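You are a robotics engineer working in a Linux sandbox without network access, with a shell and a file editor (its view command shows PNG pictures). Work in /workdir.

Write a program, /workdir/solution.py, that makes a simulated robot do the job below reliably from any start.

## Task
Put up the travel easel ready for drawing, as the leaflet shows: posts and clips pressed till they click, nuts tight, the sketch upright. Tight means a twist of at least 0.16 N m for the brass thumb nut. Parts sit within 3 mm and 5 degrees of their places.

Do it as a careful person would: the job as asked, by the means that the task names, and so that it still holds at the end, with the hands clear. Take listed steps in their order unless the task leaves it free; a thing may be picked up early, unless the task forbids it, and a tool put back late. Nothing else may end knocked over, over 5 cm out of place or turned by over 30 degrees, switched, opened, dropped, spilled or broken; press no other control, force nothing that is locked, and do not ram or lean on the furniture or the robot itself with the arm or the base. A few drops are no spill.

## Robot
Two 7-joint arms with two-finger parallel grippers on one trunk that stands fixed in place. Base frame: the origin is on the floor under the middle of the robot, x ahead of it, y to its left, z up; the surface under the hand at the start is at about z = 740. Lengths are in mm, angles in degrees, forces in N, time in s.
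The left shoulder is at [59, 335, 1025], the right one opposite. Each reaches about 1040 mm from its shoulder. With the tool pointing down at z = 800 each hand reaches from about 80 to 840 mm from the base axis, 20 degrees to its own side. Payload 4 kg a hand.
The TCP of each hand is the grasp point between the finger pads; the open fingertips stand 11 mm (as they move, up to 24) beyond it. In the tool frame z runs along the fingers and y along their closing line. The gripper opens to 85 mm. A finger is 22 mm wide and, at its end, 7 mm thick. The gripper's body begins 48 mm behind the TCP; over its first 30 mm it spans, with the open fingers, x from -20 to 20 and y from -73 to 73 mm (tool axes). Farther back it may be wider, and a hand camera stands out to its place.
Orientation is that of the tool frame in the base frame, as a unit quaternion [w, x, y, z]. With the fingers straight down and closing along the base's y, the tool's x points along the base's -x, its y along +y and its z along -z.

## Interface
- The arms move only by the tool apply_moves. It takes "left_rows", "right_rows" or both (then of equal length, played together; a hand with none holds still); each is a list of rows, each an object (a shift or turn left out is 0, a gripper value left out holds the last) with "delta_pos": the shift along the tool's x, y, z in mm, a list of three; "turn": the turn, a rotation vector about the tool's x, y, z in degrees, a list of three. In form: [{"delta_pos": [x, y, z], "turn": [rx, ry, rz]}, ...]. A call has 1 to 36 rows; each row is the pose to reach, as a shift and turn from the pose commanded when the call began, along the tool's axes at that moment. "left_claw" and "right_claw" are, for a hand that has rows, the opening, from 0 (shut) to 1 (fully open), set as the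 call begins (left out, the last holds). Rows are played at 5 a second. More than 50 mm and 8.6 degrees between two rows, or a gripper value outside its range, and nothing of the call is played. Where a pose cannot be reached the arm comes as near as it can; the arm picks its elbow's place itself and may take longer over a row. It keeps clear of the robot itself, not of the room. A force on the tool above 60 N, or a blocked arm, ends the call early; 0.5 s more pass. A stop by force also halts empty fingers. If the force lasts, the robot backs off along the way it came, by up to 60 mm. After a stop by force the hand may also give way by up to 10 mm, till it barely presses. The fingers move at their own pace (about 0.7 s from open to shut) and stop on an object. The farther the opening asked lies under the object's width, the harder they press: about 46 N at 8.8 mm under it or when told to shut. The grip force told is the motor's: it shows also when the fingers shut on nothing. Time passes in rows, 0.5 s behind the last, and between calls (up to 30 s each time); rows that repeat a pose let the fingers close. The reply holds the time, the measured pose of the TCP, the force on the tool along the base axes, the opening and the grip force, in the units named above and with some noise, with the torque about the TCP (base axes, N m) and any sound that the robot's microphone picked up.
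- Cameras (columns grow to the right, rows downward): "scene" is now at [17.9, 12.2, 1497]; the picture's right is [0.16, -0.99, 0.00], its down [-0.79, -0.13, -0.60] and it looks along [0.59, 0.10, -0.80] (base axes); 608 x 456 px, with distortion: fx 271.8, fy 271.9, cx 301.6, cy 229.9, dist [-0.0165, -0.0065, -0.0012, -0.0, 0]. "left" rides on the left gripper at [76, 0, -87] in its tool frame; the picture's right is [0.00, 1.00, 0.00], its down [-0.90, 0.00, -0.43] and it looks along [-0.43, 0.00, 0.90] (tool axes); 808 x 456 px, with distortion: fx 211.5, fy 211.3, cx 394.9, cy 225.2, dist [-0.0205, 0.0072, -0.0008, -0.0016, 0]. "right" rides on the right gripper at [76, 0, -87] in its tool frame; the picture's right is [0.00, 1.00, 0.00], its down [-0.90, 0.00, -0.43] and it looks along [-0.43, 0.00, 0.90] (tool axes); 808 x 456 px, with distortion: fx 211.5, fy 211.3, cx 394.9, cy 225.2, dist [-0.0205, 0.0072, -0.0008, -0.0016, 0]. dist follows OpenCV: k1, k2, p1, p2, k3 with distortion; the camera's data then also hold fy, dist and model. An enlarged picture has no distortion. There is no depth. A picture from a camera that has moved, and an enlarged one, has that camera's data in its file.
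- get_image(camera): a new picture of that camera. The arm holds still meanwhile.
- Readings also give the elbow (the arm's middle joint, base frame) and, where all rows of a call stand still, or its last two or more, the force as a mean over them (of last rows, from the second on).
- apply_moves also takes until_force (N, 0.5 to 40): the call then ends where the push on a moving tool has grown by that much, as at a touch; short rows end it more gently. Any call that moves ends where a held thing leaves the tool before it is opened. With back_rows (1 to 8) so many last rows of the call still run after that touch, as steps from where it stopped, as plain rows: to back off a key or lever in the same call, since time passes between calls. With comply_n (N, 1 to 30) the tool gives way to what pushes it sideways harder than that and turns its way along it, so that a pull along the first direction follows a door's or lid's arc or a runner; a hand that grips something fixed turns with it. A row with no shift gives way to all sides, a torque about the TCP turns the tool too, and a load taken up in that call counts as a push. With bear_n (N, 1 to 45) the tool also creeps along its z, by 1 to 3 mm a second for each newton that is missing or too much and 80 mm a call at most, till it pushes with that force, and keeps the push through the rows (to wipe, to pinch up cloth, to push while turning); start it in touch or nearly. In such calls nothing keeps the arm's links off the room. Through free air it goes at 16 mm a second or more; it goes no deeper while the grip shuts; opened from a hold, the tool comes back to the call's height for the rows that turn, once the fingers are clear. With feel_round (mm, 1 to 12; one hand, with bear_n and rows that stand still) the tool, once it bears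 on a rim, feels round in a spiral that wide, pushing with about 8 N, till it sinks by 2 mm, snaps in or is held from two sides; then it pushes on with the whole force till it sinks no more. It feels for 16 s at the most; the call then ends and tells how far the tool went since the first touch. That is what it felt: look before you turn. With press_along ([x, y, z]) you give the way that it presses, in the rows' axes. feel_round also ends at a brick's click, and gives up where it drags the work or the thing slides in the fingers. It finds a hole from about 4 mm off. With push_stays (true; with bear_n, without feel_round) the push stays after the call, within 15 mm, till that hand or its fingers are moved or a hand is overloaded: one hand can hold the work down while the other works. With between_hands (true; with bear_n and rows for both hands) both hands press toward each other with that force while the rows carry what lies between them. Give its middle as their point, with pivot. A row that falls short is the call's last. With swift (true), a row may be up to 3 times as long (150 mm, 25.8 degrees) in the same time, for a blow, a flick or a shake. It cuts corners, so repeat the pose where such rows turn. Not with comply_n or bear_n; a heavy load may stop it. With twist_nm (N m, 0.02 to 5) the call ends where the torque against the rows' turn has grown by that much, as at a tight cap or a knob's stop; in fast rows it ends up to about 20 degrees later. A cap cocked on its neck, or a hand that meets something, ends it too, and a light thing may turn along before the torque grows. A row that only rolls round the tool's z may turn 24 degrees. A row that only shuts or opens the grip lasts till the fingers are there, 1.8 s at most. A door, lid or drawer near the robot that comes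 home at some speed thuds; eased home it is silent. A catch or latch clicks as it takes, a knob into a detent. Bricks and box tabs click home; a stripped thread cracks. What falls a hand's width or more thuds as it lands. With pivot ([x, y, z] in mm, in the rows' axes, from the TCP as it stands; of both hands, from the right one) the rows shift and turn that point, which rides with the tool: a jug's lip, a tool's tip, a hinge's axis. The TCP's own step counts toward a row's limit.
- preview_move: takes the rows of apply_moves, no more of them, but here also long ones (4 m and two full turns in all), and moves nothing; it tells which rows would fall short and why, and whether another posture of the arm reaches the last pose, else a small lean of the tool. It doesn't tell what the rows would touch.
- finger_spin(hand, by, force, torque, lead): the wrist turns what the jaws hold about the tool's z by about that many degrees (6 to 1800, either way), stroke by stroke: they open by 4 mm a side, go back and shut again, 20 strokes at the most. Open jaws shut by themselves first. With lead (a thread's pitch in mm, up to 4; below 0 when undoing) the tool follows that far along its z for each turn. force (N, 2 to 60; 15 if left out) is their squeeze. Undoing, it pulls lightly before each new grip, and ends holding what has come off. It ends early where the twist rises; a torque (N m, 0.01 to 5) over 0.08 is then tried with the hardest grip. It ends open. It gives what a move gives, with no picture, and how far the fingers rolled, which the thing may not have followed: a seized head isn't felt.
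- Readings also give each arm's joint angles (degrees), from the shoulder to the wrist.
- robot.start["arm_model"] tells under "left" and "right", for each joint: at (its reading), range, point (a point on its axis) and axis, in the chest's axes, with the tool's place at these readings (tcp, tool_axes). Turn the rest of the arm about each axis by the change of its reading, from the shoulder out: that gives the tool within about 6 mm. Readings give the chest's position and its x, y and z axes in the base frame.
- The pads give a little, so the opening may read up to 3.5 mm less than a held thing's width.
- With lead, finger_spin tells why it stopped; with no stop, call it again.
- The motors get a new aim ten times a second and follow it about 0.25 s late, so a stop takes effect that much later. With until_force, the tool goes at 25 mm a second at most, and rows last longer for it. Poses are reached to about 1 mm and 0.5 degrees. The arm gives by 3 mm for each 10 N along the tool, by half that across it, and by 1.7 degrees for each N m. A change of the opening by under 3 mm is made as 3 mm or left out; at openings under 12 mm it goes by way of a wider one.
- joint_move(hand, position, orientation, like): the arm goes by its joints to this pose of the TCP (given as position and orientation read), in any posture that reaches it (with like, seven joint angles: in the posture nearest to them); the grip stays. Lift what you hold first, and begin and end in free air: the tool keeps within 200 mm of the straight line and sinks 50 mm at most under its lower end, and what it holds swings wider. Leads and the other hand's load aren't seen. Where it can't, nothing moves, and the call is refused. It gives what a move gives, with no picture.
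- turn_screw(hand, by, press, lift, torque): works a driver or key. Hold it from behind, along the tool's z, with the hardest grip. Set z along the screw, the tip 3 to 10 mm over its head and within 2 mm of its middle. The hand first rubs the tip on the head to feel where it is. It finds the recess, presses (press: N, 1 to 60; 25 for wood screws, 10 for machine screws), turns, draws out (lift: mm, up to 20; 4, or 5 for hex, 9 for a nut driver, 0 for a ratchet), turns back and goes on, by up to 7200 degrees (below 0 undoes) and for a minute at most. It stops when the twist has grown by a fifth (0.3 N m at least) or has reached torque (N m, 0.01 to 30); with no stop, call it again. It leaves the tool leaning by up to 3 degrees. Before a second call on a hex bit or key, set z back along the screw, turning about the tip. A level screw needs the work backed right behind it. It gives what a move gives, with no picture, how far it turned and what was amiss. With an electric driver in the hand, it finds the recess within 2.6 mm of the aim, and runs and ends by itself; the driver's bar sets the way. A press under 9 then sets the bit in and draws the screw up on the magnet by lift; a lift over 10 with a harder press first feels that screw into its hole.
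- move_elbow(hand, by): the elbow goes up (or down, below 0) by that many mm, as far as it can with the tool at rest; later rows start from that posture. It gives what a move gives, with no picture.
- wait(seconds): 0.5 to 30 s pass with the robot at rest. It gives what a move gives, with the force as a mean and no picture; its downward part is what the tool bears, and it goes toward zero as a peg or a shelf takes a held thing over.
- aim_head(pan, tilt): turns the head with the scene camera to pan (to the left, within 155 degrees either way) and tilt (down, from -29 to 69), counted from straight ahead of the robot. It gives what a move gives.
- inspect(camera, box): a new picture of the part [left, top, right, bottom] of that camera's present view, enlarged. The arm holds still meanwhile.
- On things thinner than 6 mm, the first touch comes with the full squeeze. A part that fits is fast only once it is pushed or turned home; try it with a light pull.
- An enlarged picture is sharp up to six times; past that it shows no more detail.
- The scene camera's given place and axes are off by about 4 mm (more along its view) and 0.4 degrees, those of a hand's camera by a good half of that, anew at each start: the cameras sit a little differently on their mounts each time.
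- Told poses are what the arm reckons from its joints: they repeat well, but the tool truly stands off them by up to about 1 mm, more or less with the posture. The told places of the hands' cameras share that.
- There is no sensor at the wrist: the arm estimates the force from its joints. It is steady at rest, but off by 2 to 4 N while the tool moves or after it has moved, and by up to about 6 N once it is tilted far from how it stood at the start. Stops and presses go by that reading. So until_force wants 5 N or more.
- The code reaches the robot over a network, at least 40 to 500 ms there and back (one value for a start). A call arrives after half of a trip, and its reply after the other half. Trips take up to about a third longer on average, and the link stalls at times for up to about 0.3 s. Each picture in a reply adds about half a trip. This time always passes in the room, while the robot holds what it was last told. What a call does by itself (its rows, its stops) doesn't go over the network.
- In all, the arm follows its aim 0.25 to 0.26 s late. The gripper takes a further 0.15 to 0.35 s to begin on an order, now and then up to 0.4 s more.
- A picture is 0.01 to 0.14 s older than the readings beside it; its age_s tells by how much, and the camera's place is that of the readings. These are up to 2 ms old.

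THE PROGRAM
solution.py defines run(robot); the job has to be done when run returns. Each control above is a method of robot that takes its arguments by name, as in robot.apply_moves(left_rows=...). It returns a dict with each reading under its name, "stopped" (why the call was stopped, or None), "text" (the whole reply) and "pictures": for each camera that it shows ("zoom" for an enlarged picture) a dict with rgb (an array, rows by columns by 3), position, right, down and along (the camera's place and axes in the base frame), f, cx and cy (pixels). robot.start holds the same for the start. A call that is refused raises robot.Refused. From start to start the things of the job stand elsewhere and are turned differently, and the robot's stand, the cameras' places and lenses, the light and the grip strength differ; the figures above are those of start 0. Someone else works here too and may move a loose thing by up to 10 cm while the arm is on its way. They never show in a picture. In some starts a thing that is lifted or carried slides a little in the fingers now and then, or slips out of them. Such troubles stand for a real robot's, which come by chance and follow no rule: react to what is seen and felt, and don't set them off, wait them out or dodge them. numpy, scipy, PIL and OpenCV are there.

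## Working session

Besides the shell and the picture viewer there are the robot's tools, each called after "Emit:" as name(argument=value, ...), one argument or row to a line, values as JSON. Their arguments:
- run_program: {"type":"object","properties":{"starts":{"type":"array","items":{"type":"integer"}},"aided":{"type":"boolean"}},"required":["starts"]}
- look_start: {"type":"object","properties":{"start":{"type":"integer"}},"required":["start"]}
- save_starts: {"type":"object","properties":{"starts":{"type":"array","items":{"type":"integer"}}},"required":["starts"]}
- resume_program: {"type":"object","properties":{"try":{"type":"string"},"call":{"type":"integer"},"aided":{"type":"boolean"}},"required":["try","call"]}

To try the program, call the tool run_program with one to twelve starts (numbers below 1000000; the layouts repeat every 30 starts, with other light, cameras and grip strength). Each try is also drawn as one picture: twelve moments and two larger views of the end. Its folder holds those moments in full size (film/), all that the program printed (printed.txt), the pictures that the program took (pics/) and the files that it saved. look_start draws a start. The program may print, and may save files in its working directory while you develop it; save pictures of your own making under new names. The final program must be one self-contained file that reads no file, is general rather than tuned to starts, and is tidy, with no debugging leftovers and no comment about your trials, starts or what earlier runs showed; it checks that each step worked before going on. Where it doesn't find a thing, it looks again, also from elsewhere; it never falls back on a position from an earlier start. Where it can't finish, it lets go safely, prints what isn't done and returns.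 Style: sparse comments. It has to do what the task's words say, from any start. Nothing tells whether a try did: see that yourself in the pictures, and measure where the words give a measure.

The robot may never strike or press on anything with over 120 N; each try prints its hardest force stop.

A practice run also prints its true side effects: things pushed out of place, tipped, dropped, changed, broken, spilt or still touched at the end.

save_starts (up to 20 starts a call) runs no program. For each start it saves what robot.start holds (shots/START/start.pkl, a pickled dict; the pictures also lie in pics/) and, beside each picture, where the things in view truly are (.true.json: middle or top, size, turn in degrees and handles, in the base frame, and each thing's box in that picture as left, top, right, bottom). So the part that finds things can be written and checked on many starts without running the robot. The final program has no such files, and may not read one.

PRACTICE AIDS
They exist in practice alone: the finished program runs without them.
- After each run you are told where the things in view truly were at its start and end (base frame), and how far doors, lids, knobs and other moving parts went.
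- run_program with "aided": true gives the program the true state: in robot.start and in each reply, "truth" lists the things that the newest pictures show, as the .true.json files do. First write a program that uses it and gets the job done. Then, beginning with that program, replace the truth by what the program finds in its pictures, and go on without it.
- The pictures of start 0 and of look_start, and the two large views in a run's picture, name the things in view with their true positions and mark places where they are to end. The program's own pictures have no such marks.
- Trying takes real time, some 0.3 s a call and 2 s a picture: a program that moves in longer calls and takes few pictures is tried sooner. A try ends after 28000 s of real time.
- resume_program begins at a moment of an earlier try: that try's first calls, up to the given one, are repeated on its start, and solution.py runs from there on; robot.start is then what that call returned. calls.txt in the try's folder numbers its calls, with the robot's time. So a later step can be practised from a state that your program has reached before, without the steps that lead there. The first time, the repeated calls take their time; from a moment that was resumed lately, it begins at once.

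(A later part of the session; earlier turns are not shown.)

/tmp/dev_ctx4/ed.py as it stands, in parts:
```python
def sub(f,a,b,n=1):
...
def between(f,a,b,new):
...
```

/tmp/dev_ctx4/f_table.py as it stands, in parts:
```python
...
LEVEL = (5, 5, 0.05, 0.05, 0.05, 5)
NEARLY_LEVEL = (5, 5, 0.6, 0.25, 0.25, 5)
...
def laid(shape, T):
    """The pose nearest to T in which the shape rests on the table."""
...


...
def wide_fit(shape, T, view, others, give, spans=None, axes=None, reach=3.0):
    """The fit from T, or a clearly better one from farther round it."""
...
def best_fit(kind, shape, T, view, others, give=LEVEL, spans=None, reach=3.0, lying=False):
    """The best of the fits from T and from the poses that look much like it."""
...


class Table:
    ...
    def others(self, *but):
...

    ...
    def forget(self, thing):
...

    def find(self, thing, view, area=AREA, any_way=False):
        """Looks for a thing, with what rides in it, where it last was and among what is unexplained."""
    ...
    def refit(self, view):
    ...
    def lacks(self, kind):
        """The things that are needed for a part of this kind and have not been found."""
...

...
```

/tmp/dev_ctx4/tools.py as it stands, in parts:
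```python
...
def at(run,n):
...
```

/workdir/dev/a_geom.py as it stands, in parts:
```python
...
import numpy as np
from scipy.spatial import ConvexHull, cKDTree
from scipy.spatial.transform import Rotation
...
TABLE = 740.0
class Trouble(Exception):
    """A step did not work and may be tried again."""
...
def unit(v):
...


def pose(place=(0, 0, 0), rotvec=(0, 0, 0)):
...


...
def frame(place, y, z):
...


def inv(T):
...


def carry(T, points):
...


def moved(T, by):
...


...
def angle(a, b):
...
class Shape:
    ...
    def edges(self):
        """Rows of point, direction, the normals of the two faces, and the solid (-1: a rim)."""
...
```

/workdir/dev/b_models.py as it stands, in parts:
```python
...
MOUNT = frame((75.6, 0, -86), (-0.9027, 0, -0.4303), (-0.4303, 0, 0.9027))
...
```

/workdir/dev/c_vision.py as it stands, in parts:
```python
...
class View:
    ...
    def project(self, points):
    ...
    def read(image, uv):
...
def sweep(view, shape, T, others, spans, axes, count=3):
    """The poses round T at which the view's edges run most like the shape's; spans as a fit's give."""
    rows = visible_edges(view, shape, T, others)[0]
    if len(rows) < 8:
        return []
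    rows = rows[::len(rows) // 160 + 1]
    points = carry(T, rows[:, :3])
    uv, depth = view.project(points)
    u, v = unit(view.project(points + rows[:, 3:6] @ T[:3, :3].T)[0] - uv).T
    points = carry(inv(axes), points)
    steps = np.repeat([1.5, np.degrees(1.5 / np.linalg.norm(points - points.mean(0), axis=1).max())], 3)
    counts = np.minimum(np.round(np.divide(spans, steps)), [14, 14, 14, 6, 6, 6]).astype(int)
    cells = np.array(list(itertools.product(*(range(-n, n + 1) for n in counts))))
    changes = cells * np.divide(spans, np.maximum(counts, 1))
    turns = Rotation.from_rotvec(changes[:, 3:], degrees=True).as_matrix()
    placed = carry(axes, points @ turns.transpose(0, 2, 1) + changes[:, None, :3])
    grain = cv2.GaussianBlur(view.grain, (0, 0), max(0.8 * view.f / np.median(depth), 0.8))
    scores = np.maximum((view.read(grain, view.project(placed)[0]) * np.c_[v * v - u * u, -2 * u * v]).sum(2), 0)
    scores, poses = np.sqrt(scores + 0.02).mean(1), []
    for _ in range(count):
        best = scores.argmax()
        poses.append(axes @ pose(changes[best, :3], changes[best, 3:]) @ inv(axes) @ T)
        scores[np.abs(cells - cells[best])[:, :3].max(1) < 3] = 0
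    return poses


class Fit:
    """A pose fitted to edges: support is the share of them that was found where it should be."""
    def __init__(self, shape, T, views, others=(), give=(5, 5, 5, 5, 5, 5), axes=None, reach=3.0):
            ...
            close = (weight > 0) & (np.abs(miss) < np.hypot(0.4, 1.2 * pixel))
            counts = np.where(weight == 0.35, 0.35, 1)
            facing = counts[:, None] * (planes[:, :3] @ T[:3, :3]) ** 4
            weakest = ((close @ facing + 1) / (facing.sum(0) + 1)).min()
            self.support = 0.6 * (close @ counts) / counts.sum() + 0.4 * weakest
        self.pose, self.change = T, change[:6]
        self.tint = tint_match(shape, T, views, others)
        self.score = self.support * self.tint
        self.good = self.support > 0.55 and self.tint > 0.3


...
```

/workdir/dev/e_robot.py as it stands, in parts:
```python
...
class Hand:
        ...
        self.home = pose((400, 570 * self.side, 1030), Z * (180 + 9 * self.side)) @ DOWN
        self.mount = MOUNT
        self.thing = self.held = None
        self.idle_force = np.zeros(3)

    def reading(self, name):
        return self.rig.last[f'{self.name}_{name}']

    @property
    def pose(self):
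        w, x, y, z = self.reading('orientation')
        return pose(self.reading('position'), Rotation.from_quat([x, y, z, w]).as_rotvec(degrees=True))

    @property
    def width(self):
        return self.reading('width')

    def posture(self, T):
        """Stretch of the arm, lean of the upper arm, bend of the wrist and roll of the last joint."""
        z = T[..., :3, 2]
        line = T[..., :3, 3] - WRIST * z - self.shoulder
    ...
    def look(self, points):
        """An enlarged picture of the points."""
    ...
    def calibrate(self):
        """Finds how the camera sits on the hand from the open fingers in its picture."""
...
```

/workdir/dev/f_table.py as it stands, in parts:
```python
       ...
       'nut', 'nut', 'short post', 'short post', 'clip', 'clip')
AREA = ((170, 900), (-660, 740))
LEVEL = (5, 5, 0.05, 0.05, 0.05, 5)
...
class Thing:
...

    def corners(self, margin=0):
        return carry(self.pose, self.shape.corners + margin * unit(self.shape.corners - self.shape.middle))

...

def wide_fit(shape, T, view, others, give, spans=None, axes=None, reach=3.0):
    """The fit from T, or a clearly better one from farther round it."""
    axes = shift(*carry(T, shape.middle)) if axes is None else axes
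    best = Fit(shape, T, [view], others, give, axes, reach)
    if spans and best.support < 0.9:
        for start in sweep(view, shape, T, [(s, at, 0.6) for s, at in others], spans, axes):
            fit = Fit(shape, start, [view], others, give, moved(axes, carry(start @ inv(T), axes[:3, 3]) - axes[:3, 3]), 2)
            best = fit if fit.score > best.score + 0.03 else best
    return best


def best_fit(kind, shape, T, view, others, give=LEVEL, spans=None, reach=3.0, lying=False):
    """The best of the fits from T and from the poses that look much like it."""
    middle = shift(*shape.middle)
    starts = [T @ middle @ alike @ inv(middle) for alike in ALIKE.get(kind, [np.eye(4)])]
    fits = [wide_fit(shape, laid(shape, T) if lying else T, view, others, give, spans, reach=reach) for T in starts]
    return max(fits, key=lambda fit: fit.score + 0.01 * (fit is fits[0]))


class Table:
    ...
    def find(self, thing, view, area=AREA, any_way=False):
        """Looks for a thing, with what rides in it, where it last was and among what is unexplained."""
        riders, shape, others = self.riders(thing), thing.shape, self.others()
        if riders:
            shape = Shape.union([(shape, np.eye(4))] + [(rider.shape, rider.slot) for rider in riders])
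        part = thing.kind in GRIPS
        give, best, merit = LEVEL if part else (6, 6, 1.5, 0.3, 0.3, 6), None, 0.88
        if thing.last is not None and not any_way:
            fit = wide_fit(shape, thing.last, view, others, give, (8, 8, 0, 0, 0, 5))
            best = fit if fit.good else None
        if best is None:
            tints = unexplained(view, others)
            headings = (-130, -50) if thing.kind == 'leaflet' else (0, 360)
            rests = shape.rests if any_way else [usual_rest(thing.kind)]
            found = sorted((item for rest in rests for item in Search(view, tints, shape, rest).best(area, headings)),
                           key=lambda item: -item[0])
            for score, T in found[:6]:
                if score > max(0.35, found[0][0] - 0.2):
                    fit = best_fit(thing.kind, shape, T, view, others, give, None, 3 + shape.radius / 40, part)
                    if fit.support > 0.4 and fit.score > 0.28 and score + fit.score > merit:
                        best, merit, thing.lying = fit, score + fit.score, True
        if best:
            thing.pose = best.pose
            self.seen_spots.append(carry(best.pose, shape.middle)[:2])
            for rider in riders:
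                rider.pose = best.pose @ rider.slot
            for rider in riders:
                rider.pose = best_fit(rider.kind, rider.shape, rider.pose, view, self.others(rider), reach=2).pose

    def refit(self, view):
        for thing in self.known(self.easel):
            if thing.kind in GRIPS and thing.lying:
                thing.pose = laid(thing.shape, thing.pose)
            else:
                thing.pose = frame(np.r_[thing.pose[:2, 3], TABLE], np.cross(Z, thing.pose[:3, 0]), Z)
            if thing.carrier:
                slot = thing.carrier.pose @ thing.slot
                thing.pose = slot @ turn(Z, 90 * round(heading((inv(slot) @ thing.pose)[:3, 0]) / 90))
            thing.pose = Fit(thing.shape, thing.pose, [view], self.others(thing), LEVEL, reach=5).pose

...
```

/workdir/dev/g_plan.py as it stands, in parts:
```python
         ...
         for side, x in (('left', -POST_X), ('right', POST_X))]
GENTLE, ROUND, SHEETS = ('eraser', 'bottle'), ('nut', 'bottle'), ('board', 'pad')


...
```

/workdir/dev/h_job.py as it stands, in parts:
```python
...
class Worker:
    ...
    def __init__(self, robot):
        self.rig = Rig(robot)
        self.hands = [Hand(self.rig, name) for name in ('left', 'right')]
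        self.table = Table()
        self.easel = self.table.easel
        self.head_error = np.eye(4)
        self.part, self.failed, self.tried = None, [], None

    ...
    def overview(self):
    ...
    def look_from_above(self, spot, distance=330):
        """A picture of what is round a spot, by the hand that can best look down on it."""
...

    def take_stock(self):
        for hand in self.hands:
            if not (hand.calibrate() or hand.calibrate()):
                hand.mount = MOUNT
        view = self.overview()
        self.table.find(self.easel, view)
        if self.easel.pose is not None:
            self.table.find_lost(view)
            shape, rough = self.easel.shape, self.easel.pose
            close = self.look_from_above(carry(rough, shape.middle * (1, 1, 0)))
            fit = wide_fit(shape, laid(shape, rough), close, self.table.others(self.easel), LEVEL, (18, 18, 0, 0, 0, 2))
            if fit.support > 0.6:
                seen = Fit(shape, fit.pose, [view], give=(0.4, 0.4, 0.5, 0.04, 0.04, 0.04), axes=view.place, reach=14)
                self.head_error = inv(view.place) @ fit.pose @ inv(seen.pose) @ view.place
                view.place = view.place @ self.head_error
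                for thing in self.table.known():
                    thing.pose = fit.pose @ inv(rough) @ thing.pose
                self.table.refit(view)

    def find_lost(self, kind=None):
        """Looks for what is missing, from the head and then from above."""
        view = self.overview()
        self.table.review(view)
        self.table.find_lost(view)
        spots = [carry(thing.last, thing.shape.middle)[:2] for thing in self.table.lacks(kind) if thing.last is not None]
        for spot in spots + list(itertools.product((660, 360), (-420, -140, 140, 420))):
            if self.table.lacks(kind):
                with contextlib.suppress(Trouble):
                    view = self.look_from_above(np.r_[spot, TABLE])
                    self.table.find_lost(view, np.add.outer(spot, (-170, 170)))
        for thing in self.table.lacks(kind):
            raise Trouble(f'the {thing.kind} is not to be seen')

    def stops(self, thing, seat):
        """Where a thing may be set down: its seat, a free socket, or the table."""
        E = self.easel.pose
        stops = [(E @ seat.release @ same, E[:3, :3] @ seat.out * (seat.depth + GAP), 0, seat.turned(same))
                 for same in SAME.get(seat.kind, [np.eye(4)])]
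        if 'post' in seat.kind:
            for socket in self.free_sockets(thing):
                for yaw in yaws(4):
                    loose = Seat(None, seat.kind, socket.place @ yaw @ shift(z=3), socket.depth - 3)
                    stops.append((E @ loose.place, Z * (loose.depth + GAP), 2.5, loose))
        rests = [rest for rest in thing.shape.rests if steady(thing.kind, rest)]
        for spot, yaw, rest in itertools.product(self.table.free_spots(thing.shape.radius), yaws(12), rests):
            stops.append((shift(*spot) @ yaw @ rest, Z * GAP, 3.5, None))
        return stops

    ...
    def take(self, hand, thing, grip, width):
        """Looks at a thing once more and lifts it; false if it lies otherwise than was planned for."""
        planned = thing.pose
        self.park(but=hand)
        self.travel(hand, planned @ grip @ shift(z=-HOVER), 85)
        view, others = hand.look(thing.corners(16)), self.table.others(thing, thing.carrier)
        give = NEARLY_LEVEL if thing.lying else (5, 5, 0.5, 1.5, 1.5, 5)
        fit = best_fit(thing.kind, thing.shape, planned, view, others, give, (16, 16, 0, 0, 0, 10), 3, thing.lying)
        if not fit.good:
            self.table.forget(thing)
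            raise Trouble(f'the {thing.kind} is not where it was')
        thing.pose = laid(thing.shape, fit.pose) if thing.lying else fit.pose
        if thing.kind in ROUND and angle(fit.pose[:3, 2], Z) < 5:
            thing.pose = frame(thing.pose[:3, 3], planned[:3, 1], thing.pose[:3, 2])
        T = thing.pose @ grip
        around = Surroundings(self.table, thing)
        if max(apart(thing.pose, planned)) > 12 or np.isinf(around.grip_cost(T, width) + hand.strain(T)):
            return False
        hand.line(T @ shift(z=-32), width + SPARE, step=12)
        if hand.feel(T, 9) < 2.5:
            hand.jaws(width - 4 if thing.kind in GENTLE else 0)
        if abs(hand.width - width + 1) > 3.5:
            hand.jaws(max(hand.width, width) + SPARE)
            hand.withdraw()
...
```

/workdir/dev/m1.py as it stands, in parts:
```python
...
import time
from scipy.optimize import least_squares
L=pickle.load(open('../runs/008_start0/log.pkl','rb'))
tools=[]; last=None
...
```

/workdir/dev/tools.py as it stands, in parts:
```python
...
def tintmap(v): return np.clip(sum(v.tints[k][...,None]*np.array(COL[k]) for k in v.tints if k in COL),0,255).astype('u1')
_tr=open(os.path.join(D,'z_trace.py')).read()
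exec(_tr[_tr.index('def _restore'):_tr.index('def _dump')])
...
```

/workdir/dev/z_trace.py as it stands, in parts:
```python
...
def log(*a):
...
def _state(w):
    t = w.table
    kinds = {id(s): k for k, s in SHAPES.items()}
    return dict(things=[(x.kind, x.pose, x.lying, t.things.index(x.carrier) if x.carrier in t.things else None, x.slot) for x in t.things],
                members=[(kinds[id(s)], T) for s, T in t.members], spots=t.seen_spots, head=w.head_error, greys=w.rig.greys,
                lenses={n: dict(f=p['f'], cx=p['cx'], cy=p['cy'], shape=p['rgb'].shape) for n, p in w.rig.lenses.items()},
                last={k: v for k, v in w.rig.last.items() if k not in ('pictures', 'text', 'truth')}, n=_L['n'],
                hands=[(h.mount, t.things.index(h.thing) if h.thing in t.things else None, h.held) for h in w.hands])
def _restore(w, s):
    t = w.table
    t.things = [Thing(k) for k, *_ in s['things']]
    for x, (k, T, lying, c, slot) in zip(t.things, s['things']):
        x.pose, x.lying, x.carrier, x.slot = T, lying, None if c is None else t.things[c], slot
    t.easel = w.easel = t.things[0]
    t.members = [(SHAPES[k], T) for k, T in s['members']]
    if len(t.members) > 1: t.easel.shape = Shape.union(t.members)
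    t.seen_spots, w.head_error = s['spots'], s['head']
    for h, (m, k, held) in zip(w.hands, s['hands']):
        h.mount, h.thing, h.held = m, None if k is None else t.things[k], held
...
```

View /tmp/a.png

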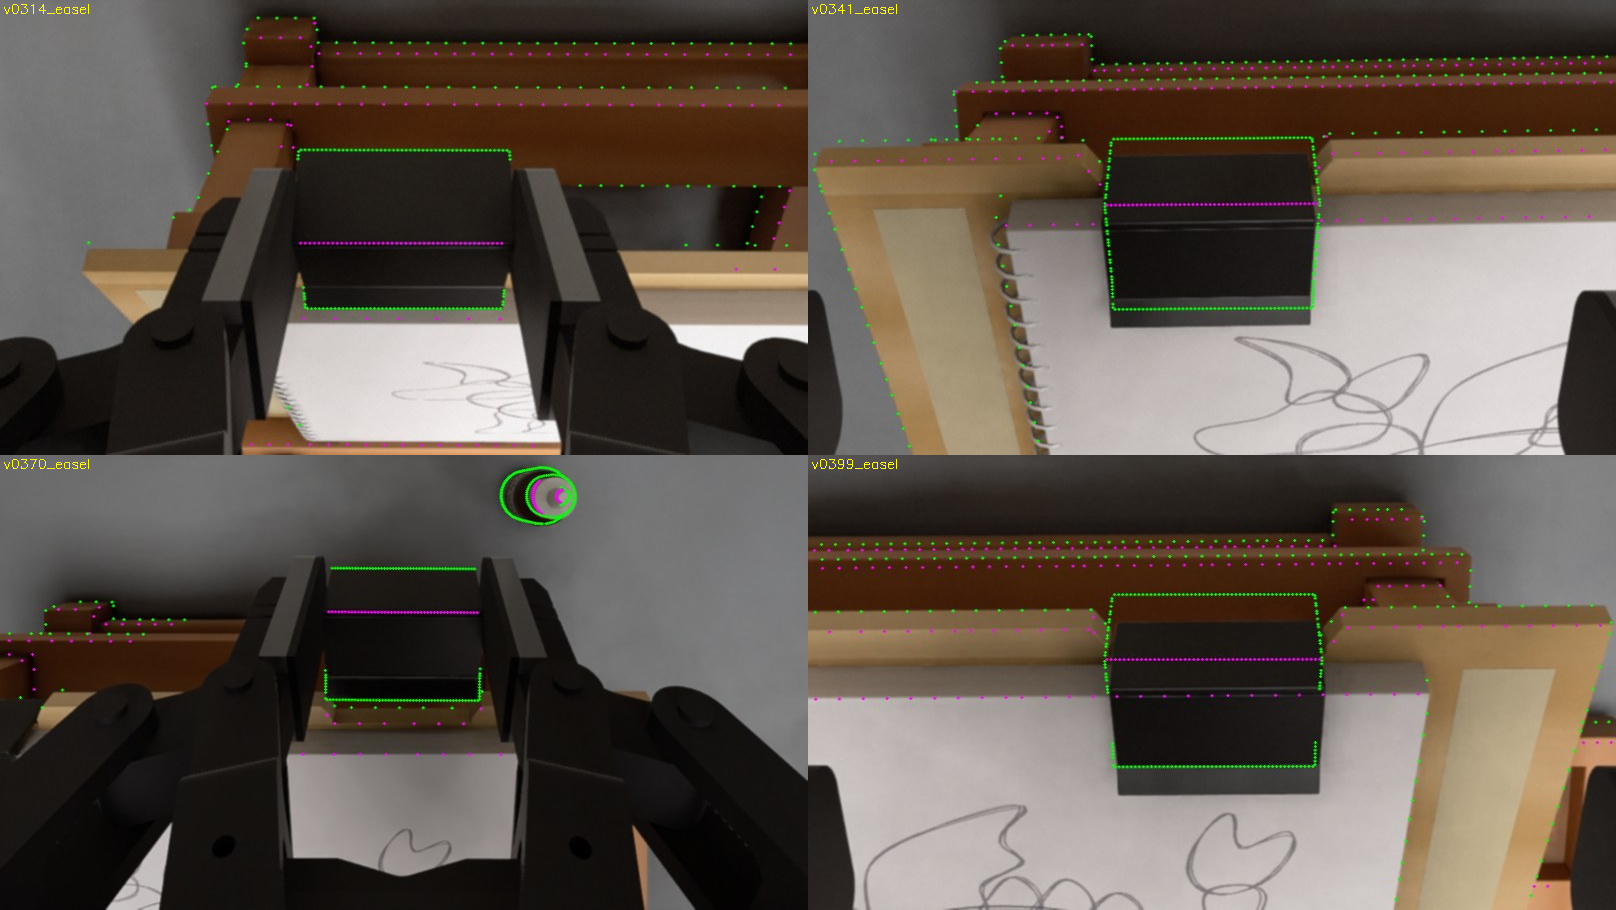

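```bash
cd /workdir/dev && python3 - <<'E'
from ed import *
sub('c_vision.py',"""    scores = np.maximum((view.read(grain, view.project(placed)[0]) * np.c_[v * v - u * u, -2 * u * v]).sum(2), 0)
    scores, poses = np.sqrt(scores + 0.02).mean(1), []
""","""    runs = np.c_[v * v - u * u, -2 * u * v]
    scores = np.maximum((view.read(grain, view.project(placed)[0]) * runs).sum(2), 0)
    scores, poses = np.sqrt(scores + 0.02) @ (np.maximum(runs @ runs.T, 0) ** 2).sum(1) ** -0.5, []
""")
sub('c_vision.py',"self.good = self.support > 0.55 and self.tint > 0.3","self.good = self.support > (0.55 if self.tint > 0.3 else 0.85)")
between('f_table.py','def wide_fit(','def best_fit(','''def wide_fit(shape, T, view, others, give, spans=None, axes=None, reach=3.0):
    """The fit from T, or a clearly better one from farther round it."""
    if axes is None:
        axes = frame(carry(T, shape.middle), T[:3, np.abs(T[2, :3]).argmin()], Z)
    best, around = Fit(shape, T, [view], others, give, axes, reach), T
    for turning in (1, 0) if spans else ():
        if best.support < 0.9:
            for start in sweep(view, shape, around, [(s, at, 0.6) for s, at in others],
                               np.multiply(spans, np.repeat([1, turning], 3)), around @ inv(T) @ axes, 2 + turning):
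                fit = Fit(shape, start, [view], others, give, start @ inv(T) @ axes, 2)
                best = fit if fit.score > best.score + 0.03 else best
        around = best.pose
    return best


''')
sub('f_table.py',"""    def corners(self, margin=0):""","""    @property
    def middle(self):
        return carry(self.pose, self.shape.middle)

    def corners(self, margin=0):""")
sub('f_table.py',"""            thing.pose = best.pose
            self.seen_spots.append(carry(best.pose, shape.middle)[:2])
            for rider in riders:
                rider.pose = best.pose @ rider.slot
""","""            T = best.pose
            thing.pose = T if part else frame(np.r_[T[:2, 3], TABLE], np.cross(Z, T[:3, 0]), Z)
            self.seen_spots.append(thing.middle[:2])
            for rider in riders:
                rider.pose = thing.pose @ rider.slot
""")
between('f_table.py','    def refit(self','    def find_lost(self','''    def shows(self, view, thing):
        points = carry(thing.pose, thing.shape.edges[::10, :3])
        return view.seen(points, [(shape, T, 1) for shape, T in self.others(thing)]).mean() > 0.6

    def measure(self, thing, view):
        """Fits a thing in a close view; forgets it and gives false if it is not there."""
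        level = thing.lying or thing is self.easel
        fit = best_fit(thing.kind, thing.shape, thing.pose, view, self.others(thing, thing.carrier),
                       NEARLY_LEVEL if level else (5, 5, 0.5, 1.5, 1.5, 5),
                       (21, 21, 0, 0, 0, 2 if thing is self.easel else 10), 3, level)
        if not fit.good:
            self.forget(thing)
        elif thing.kind in ROUND and angle(fit.pose[:3, 2], Z) < 5:
            thing.pose = frame(laid(thing.shape, fit.pose)[:3, 3] if level else fit.pose[:3, 3], thing.pose[:3, 1], Z)
        else:
            thing.pose = laid(thing.shape, fit.pose) if level else fit.pose
        return fit.good

    def review(self, view):
        """Forgets the things that the view shows to be gone."""
        for thing in self.known():
            if thing.pose is not None and thing.kind not in FITTINGS and self.shows(view, thing):
                fit = Fit(thing.shape, thing.pose, [view], self.others(thing), LEVEL, reach=3)
                if fit.score < 0.28 or fit.support < 0.4:
                    self.forget(thing)

''')
sub('f_table.py',"AREA = (","FITTINGS = ('leaflet', 'rack', 'holder', 'cradle')\nGENTLE, ROUND, SHEETS = ('eraser', 'bottle'), ('nut', 'bottle'), ('board', 'pad')\nAREA = (")
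sub('g_plan.py',"GENTLE, ROUND, SHEETS = ('eraser', 'bottle'), ('nut', 'bottle'), ('board', 'pad')\n","")
sub('a_geom.py',"from scipy.spatial import Conv","from scipy.optimize import least_squares\nfrom scipy.spatial import Conv")
between('h_job.py','    def take_stock(self','    def stops(self','''    def correct_head(self, view, rough):
        """Finds how the head's camera sits from its sightings, and shifts what only it has seen."""
        rays, points = map(np.array, zip(*self.sightings))
        told = view.place @ inv(self.head_error)

        def misses(error):
            seen = carry(inv(told @ pose(error[:3], error[3:])), points)
            return np.r_[np.cross(seen, rays).ravel() / 1.2, error / (4, 4, 6, 0.4, 0.4, 0.4)]

        error = least_squares(misses, np.zeros(6), loss='soft_l1').x
        self.head_error = pose(error[:3], error[3:])
        view.place = told @ self.head_error
        for thing in self.table.known():
            if thing in rough:
                ray, offset = view.place[:3, :3] @ rough[thing], view.place[:3, 3] - thing.middle
                thing.pose = moved(thing.pose, offset - ray * offset[2] / ray[2])

    def survey(self):
        """Looks from the head for what has moved or is missing, then at each find from above."""
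        view = self.overview()
        self.table.review(view)
        known = self.table.known()
        self.table.find_lost(view)
        rough = {thing: unit(carry(inv(view.place), thing.middle)) for thing in self.table.known(*known)}
        while things := [thing for thing in self.table.known() if thing in rough and thing.kind not in FITTINGS]:
            near = np.array([thing.middle for thing in things if np.linalg.norm(thing.middle - things[0].middle) < 240])
            spot = (near.min(0) + near.max(0) + 2 * things[0].middle) / 4
            close = self.look_from_above(spot)
            for thing in things:
                if thing.pose is not None and (thing is things[0] or self.table.shows(close, thing)):
                    ray = rough.pop(thing)
                    if self.table.measure(thing, close):
                        self.sightings.append((ray, thing.middle))
                        self.correct_head(view, rough)
                    else:
                        self.table.find(thing.carrier or thing, close, np.add.outer(spot[:2], (-170, 170)))

    def take_stock(self):
        for hand in self.hands:
            if not (hand.calibrate() or hand.calibrate()):
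                hand.mount = MOUNT
        self.survey()

    def find_lost(self, kind=None):
        """Makes sure of the easel and of a part of this kind, if need be by searching from above."""
        self.survey()
        spots = [carry(thing.last, thing.shape.middle)[:2] for thing in self.table.lacks(kind) if thing.last is not None]
        for spot in spots + list(itertools.product((660, 360), (-420, -140, 140, 420))):
            if self.table.lacks(kind):
                with contextlib.suppress(Trouble):
                    view = self.look_from_above(np.r_[spot, TABLE])
                    self.table.find_lost(view, np.add.outer(spot, (-170, 170)))
        for thing in self.table.lacks(kind):
            raise Trouble(f'the {thing.kind} is not to be seen')

''')
sub('h_job.py',"        self.head_error = np.eye(4)\n","        self.head_error, self.sightings = np.eye(4), []\n")
between('h_job.py',"        view, others = hand.look(thing.corners(16))","        T = thing.pose @ grip\n","""        if not self.table.measure(thing, hand.look(thing.corners(16))):
            raise Trouble(f'the {thing.kind} is not where it was')
""")
sub('z_trace.py',"spots=t.seen_spots, head=w.head_error,","spots=t.seen_spots, head=w.head_error, sightings=w.sightings,")
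sub('z_trace.py',"    t.seen_spots, w.head_error = s['spots'], s['head']\n","    t.seen_spots, w.head_error, w.sightings = s['spots'], s['head'], s.get('sightings', [])\n")
E
cat > t6.py <<'E'
from tools import *
import time,re
# refit every take of sheets offline
for run in sys.argv[2:]:
    L=open(f'../runs/{run}/log.txt').read().split('\n')
    looks=sorted(int(os.path.basename(f)[4:-4]) for f in glob.glob(f'../runs/{run}/look*.pkl'))
    for i,l in enumerate(L):
        m=re.match(r'> take \w+ (.*?) *$',l)
        if m and re.search(sys.argv[1],m[1]):
            n0=next(int(x.split()[0][1:]) for x in L[i:] if x.startswith('   #')); n=next(k for k in looks if k>n0)
            w,hand,v=at(run,n)
            th=min((t for t in w.table.known() if t.kind==m[1]),key=lambda t:np.linalg.norm(t.middle-hand.pose[:3,3]))
            keep=[]; f0=Fit.__init__
            def f(self,*a,**k): f0(self,*a,**k); keep.append(self)
            Fit.__init__=f; t0=time.time(); m0=th.middle; ok=w.table.measure(th,v); Fit.__init__=f0
            print(run,n,th.kind,ok,th.middle.round(1) if ok else '',(th.middle-m0).round(1) if ok else '',' '.join(f'{x.support:.2f}' for x in keep[:12]),f'{time.time()-t0:.1f}s')
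E
python3 t6.py 'pad|board' 019_start1 020_start0 021_start9 021_start11 021_start24
```

```text
019_start1 220 board True [596.6 537.2 824.5] [-0.1  1.  -0. ] 0.79 0.79 0.68 0.63 0.79 0.59 0.4s
019_start1 236 pad True [589. 484. 820.] [-1.1 -1.7 -0. ] 0.89 0.89 0.69 0.69 0.89 0.70 0.2s
020_start0 230 board True [517.7 532.9 824.4] [  0.  -10.5  -0. ] 0.49 0.73 0.54 0.70 0.65 0.57 0.3s
020_start0 247 pad True [512.2 477.6 819.9] [ -1.8 -11.5  -0. ] 0.34 0.80 0.52 0.56 0.80 0.56 0.2s
021_start9 226 board True [470.  402.2 824.2] [ 3.4 -6.  -0. ] 0.53 0.78 0.62 0.78 0.77 0.62 0.2s
021_start9 243 pad True [475.7 347.8 819.6] [ 4.  -6.5 -0. ] 0.24 1.00 0.72 0.65 0.2s
021_start11 253 board True [483.3 504.6 824.5] [-1.  -2.1  0. ] 0.81 0.79 0.66 0.61 0.82 0.62 0.2s
021_start11 270 pad True [508.7 457.  820. ] [-1.  -2.1 -0. ] 1.00 0.0s
021_start24 273 board True [515.3 429.2 824.5] [-1.2 -4.4 -0. ] 0.50 0.75 0.75 0.62 0.73 0.75 0.3s
021_start24 289 pad True [497.3 377.9 820. ] [ 0.1 -4.9 -0. ] 0.27 0.76 0.71 0.61 0.76 0.71 0.2s
```

```bash
cd /workdir/dev && ls -la && wc -l [a-j]_*.py
```

```text
total 248
drwxr-xr-x 2 agent agent  4096 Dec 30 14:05 .
drwxr-xr-x 7 agent agent  4096 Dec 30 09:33 ..
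-rw-r--r-- 1 agent agent  8630 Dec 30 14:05 a_geom.py
-rw-r--r-- 1 agent agent 10429 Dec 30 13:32 b_models.py
-rw-r--r-- 1 agent agent   843 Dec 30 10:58 build.py
-rw-r--r-- 1 agent agent 12850 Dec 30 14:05 c_vision.py
-rw-r--r-- 1 agent agent  4451 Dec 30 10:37 d_search.py
-rw-r--r-- 1 agent agent  4973 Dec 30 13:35 dry.py
-rw-r--r-- 1 agent agent  8965 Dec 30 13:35 e_robot.py
-rw-r--r-- 1 agent agent   234 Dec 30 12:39 ed.py
-rw-r--r-- 1 agent agent  9330 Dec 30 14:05 f_table.py
-rw-r--r-- 1 agent agent  7876 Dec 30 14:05 g_plan.py
-rw-r--r-- 1 agent agent 14006 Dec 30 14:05 h_job.py
-rw-r--r-- 1 agent agent 10687 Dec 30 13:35 i_steps.py
-rw-r--r-- 1 agent agent  1480 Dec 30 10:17 k1.py
-rwxr-xr-x 1 agent agent   327 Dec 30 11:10 lg.sh
-rwxr-xr-x 1 agent agent   709 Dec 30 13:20 lg2.sh
-rw-r--r-- 1 agent agent  1453 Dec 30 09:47 m1.py
-rw-r--r-- 1 agent agent  3242 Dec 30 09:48 m2.py
-rw-r--r-- 1 agent agent   965 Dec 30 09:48 m3.py
-rw-r--r-- 1 agent agent   947 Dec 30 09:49 m4.py
-rw-r--r-- 1 agent agent  4756 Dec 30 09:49 m5.py
-rw-r--r-- 1 agent agent  1367 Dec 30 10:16 m6.py
-rw-r--r-- 1 agent agent  3195 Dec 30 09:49 metro.py
-rw-r--r-- 1 agent agent   686 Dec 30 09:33 mont.py
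-rw-r--r-- 1 agent agent  1476 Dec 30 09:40 ortho.py
-rw-r--r-- 1 agent agent   386 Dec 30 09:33 p1.py
-rw-r--r-- 1 agent agent  1790 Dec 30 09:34 p2.py
-rw-r--r-- 1 agent agent  1736 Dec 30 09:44 p3.py
-rw-r--r-- 1 agent agent  2546 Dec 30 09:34 plib.py
-rw-r--r-- 1 agent agent  2788 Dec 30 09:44 probe_lib.py
-rw-r--r-- 1 agent agent   832 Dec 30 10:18 s1.py
-rw-r--r-- 1 agent agent  1098 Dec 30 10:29 t1.py
-rw-r--r-- 1 agent agent   996 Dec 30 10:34 t2.py
-rw-r--r-- 1 agent agent   816 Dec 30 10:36 t3.py
-rw-r--r-- 1 agent agent   848 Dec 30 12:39 t4.py
-rw-r--r-- 1 agent agent  1328 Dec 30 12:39 t5.py
-rw-r--r-- 1 agent agent  1019 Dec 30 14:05 t6.py
-rw-r--r-- 1 agent agent  4075 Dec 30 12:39 tools.py
-rw-r--r-- 1 agent agent  8156 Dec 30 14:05 z_trace.py
  227 a_geom.py
  209 b_models.py
  242 c_vision.py
   77 d_search.py
  184 e_robot.py
  194 f_table.py
  157 g_plan.py
  277 h_job.py
  235 i_steps.py
 1802 total
```

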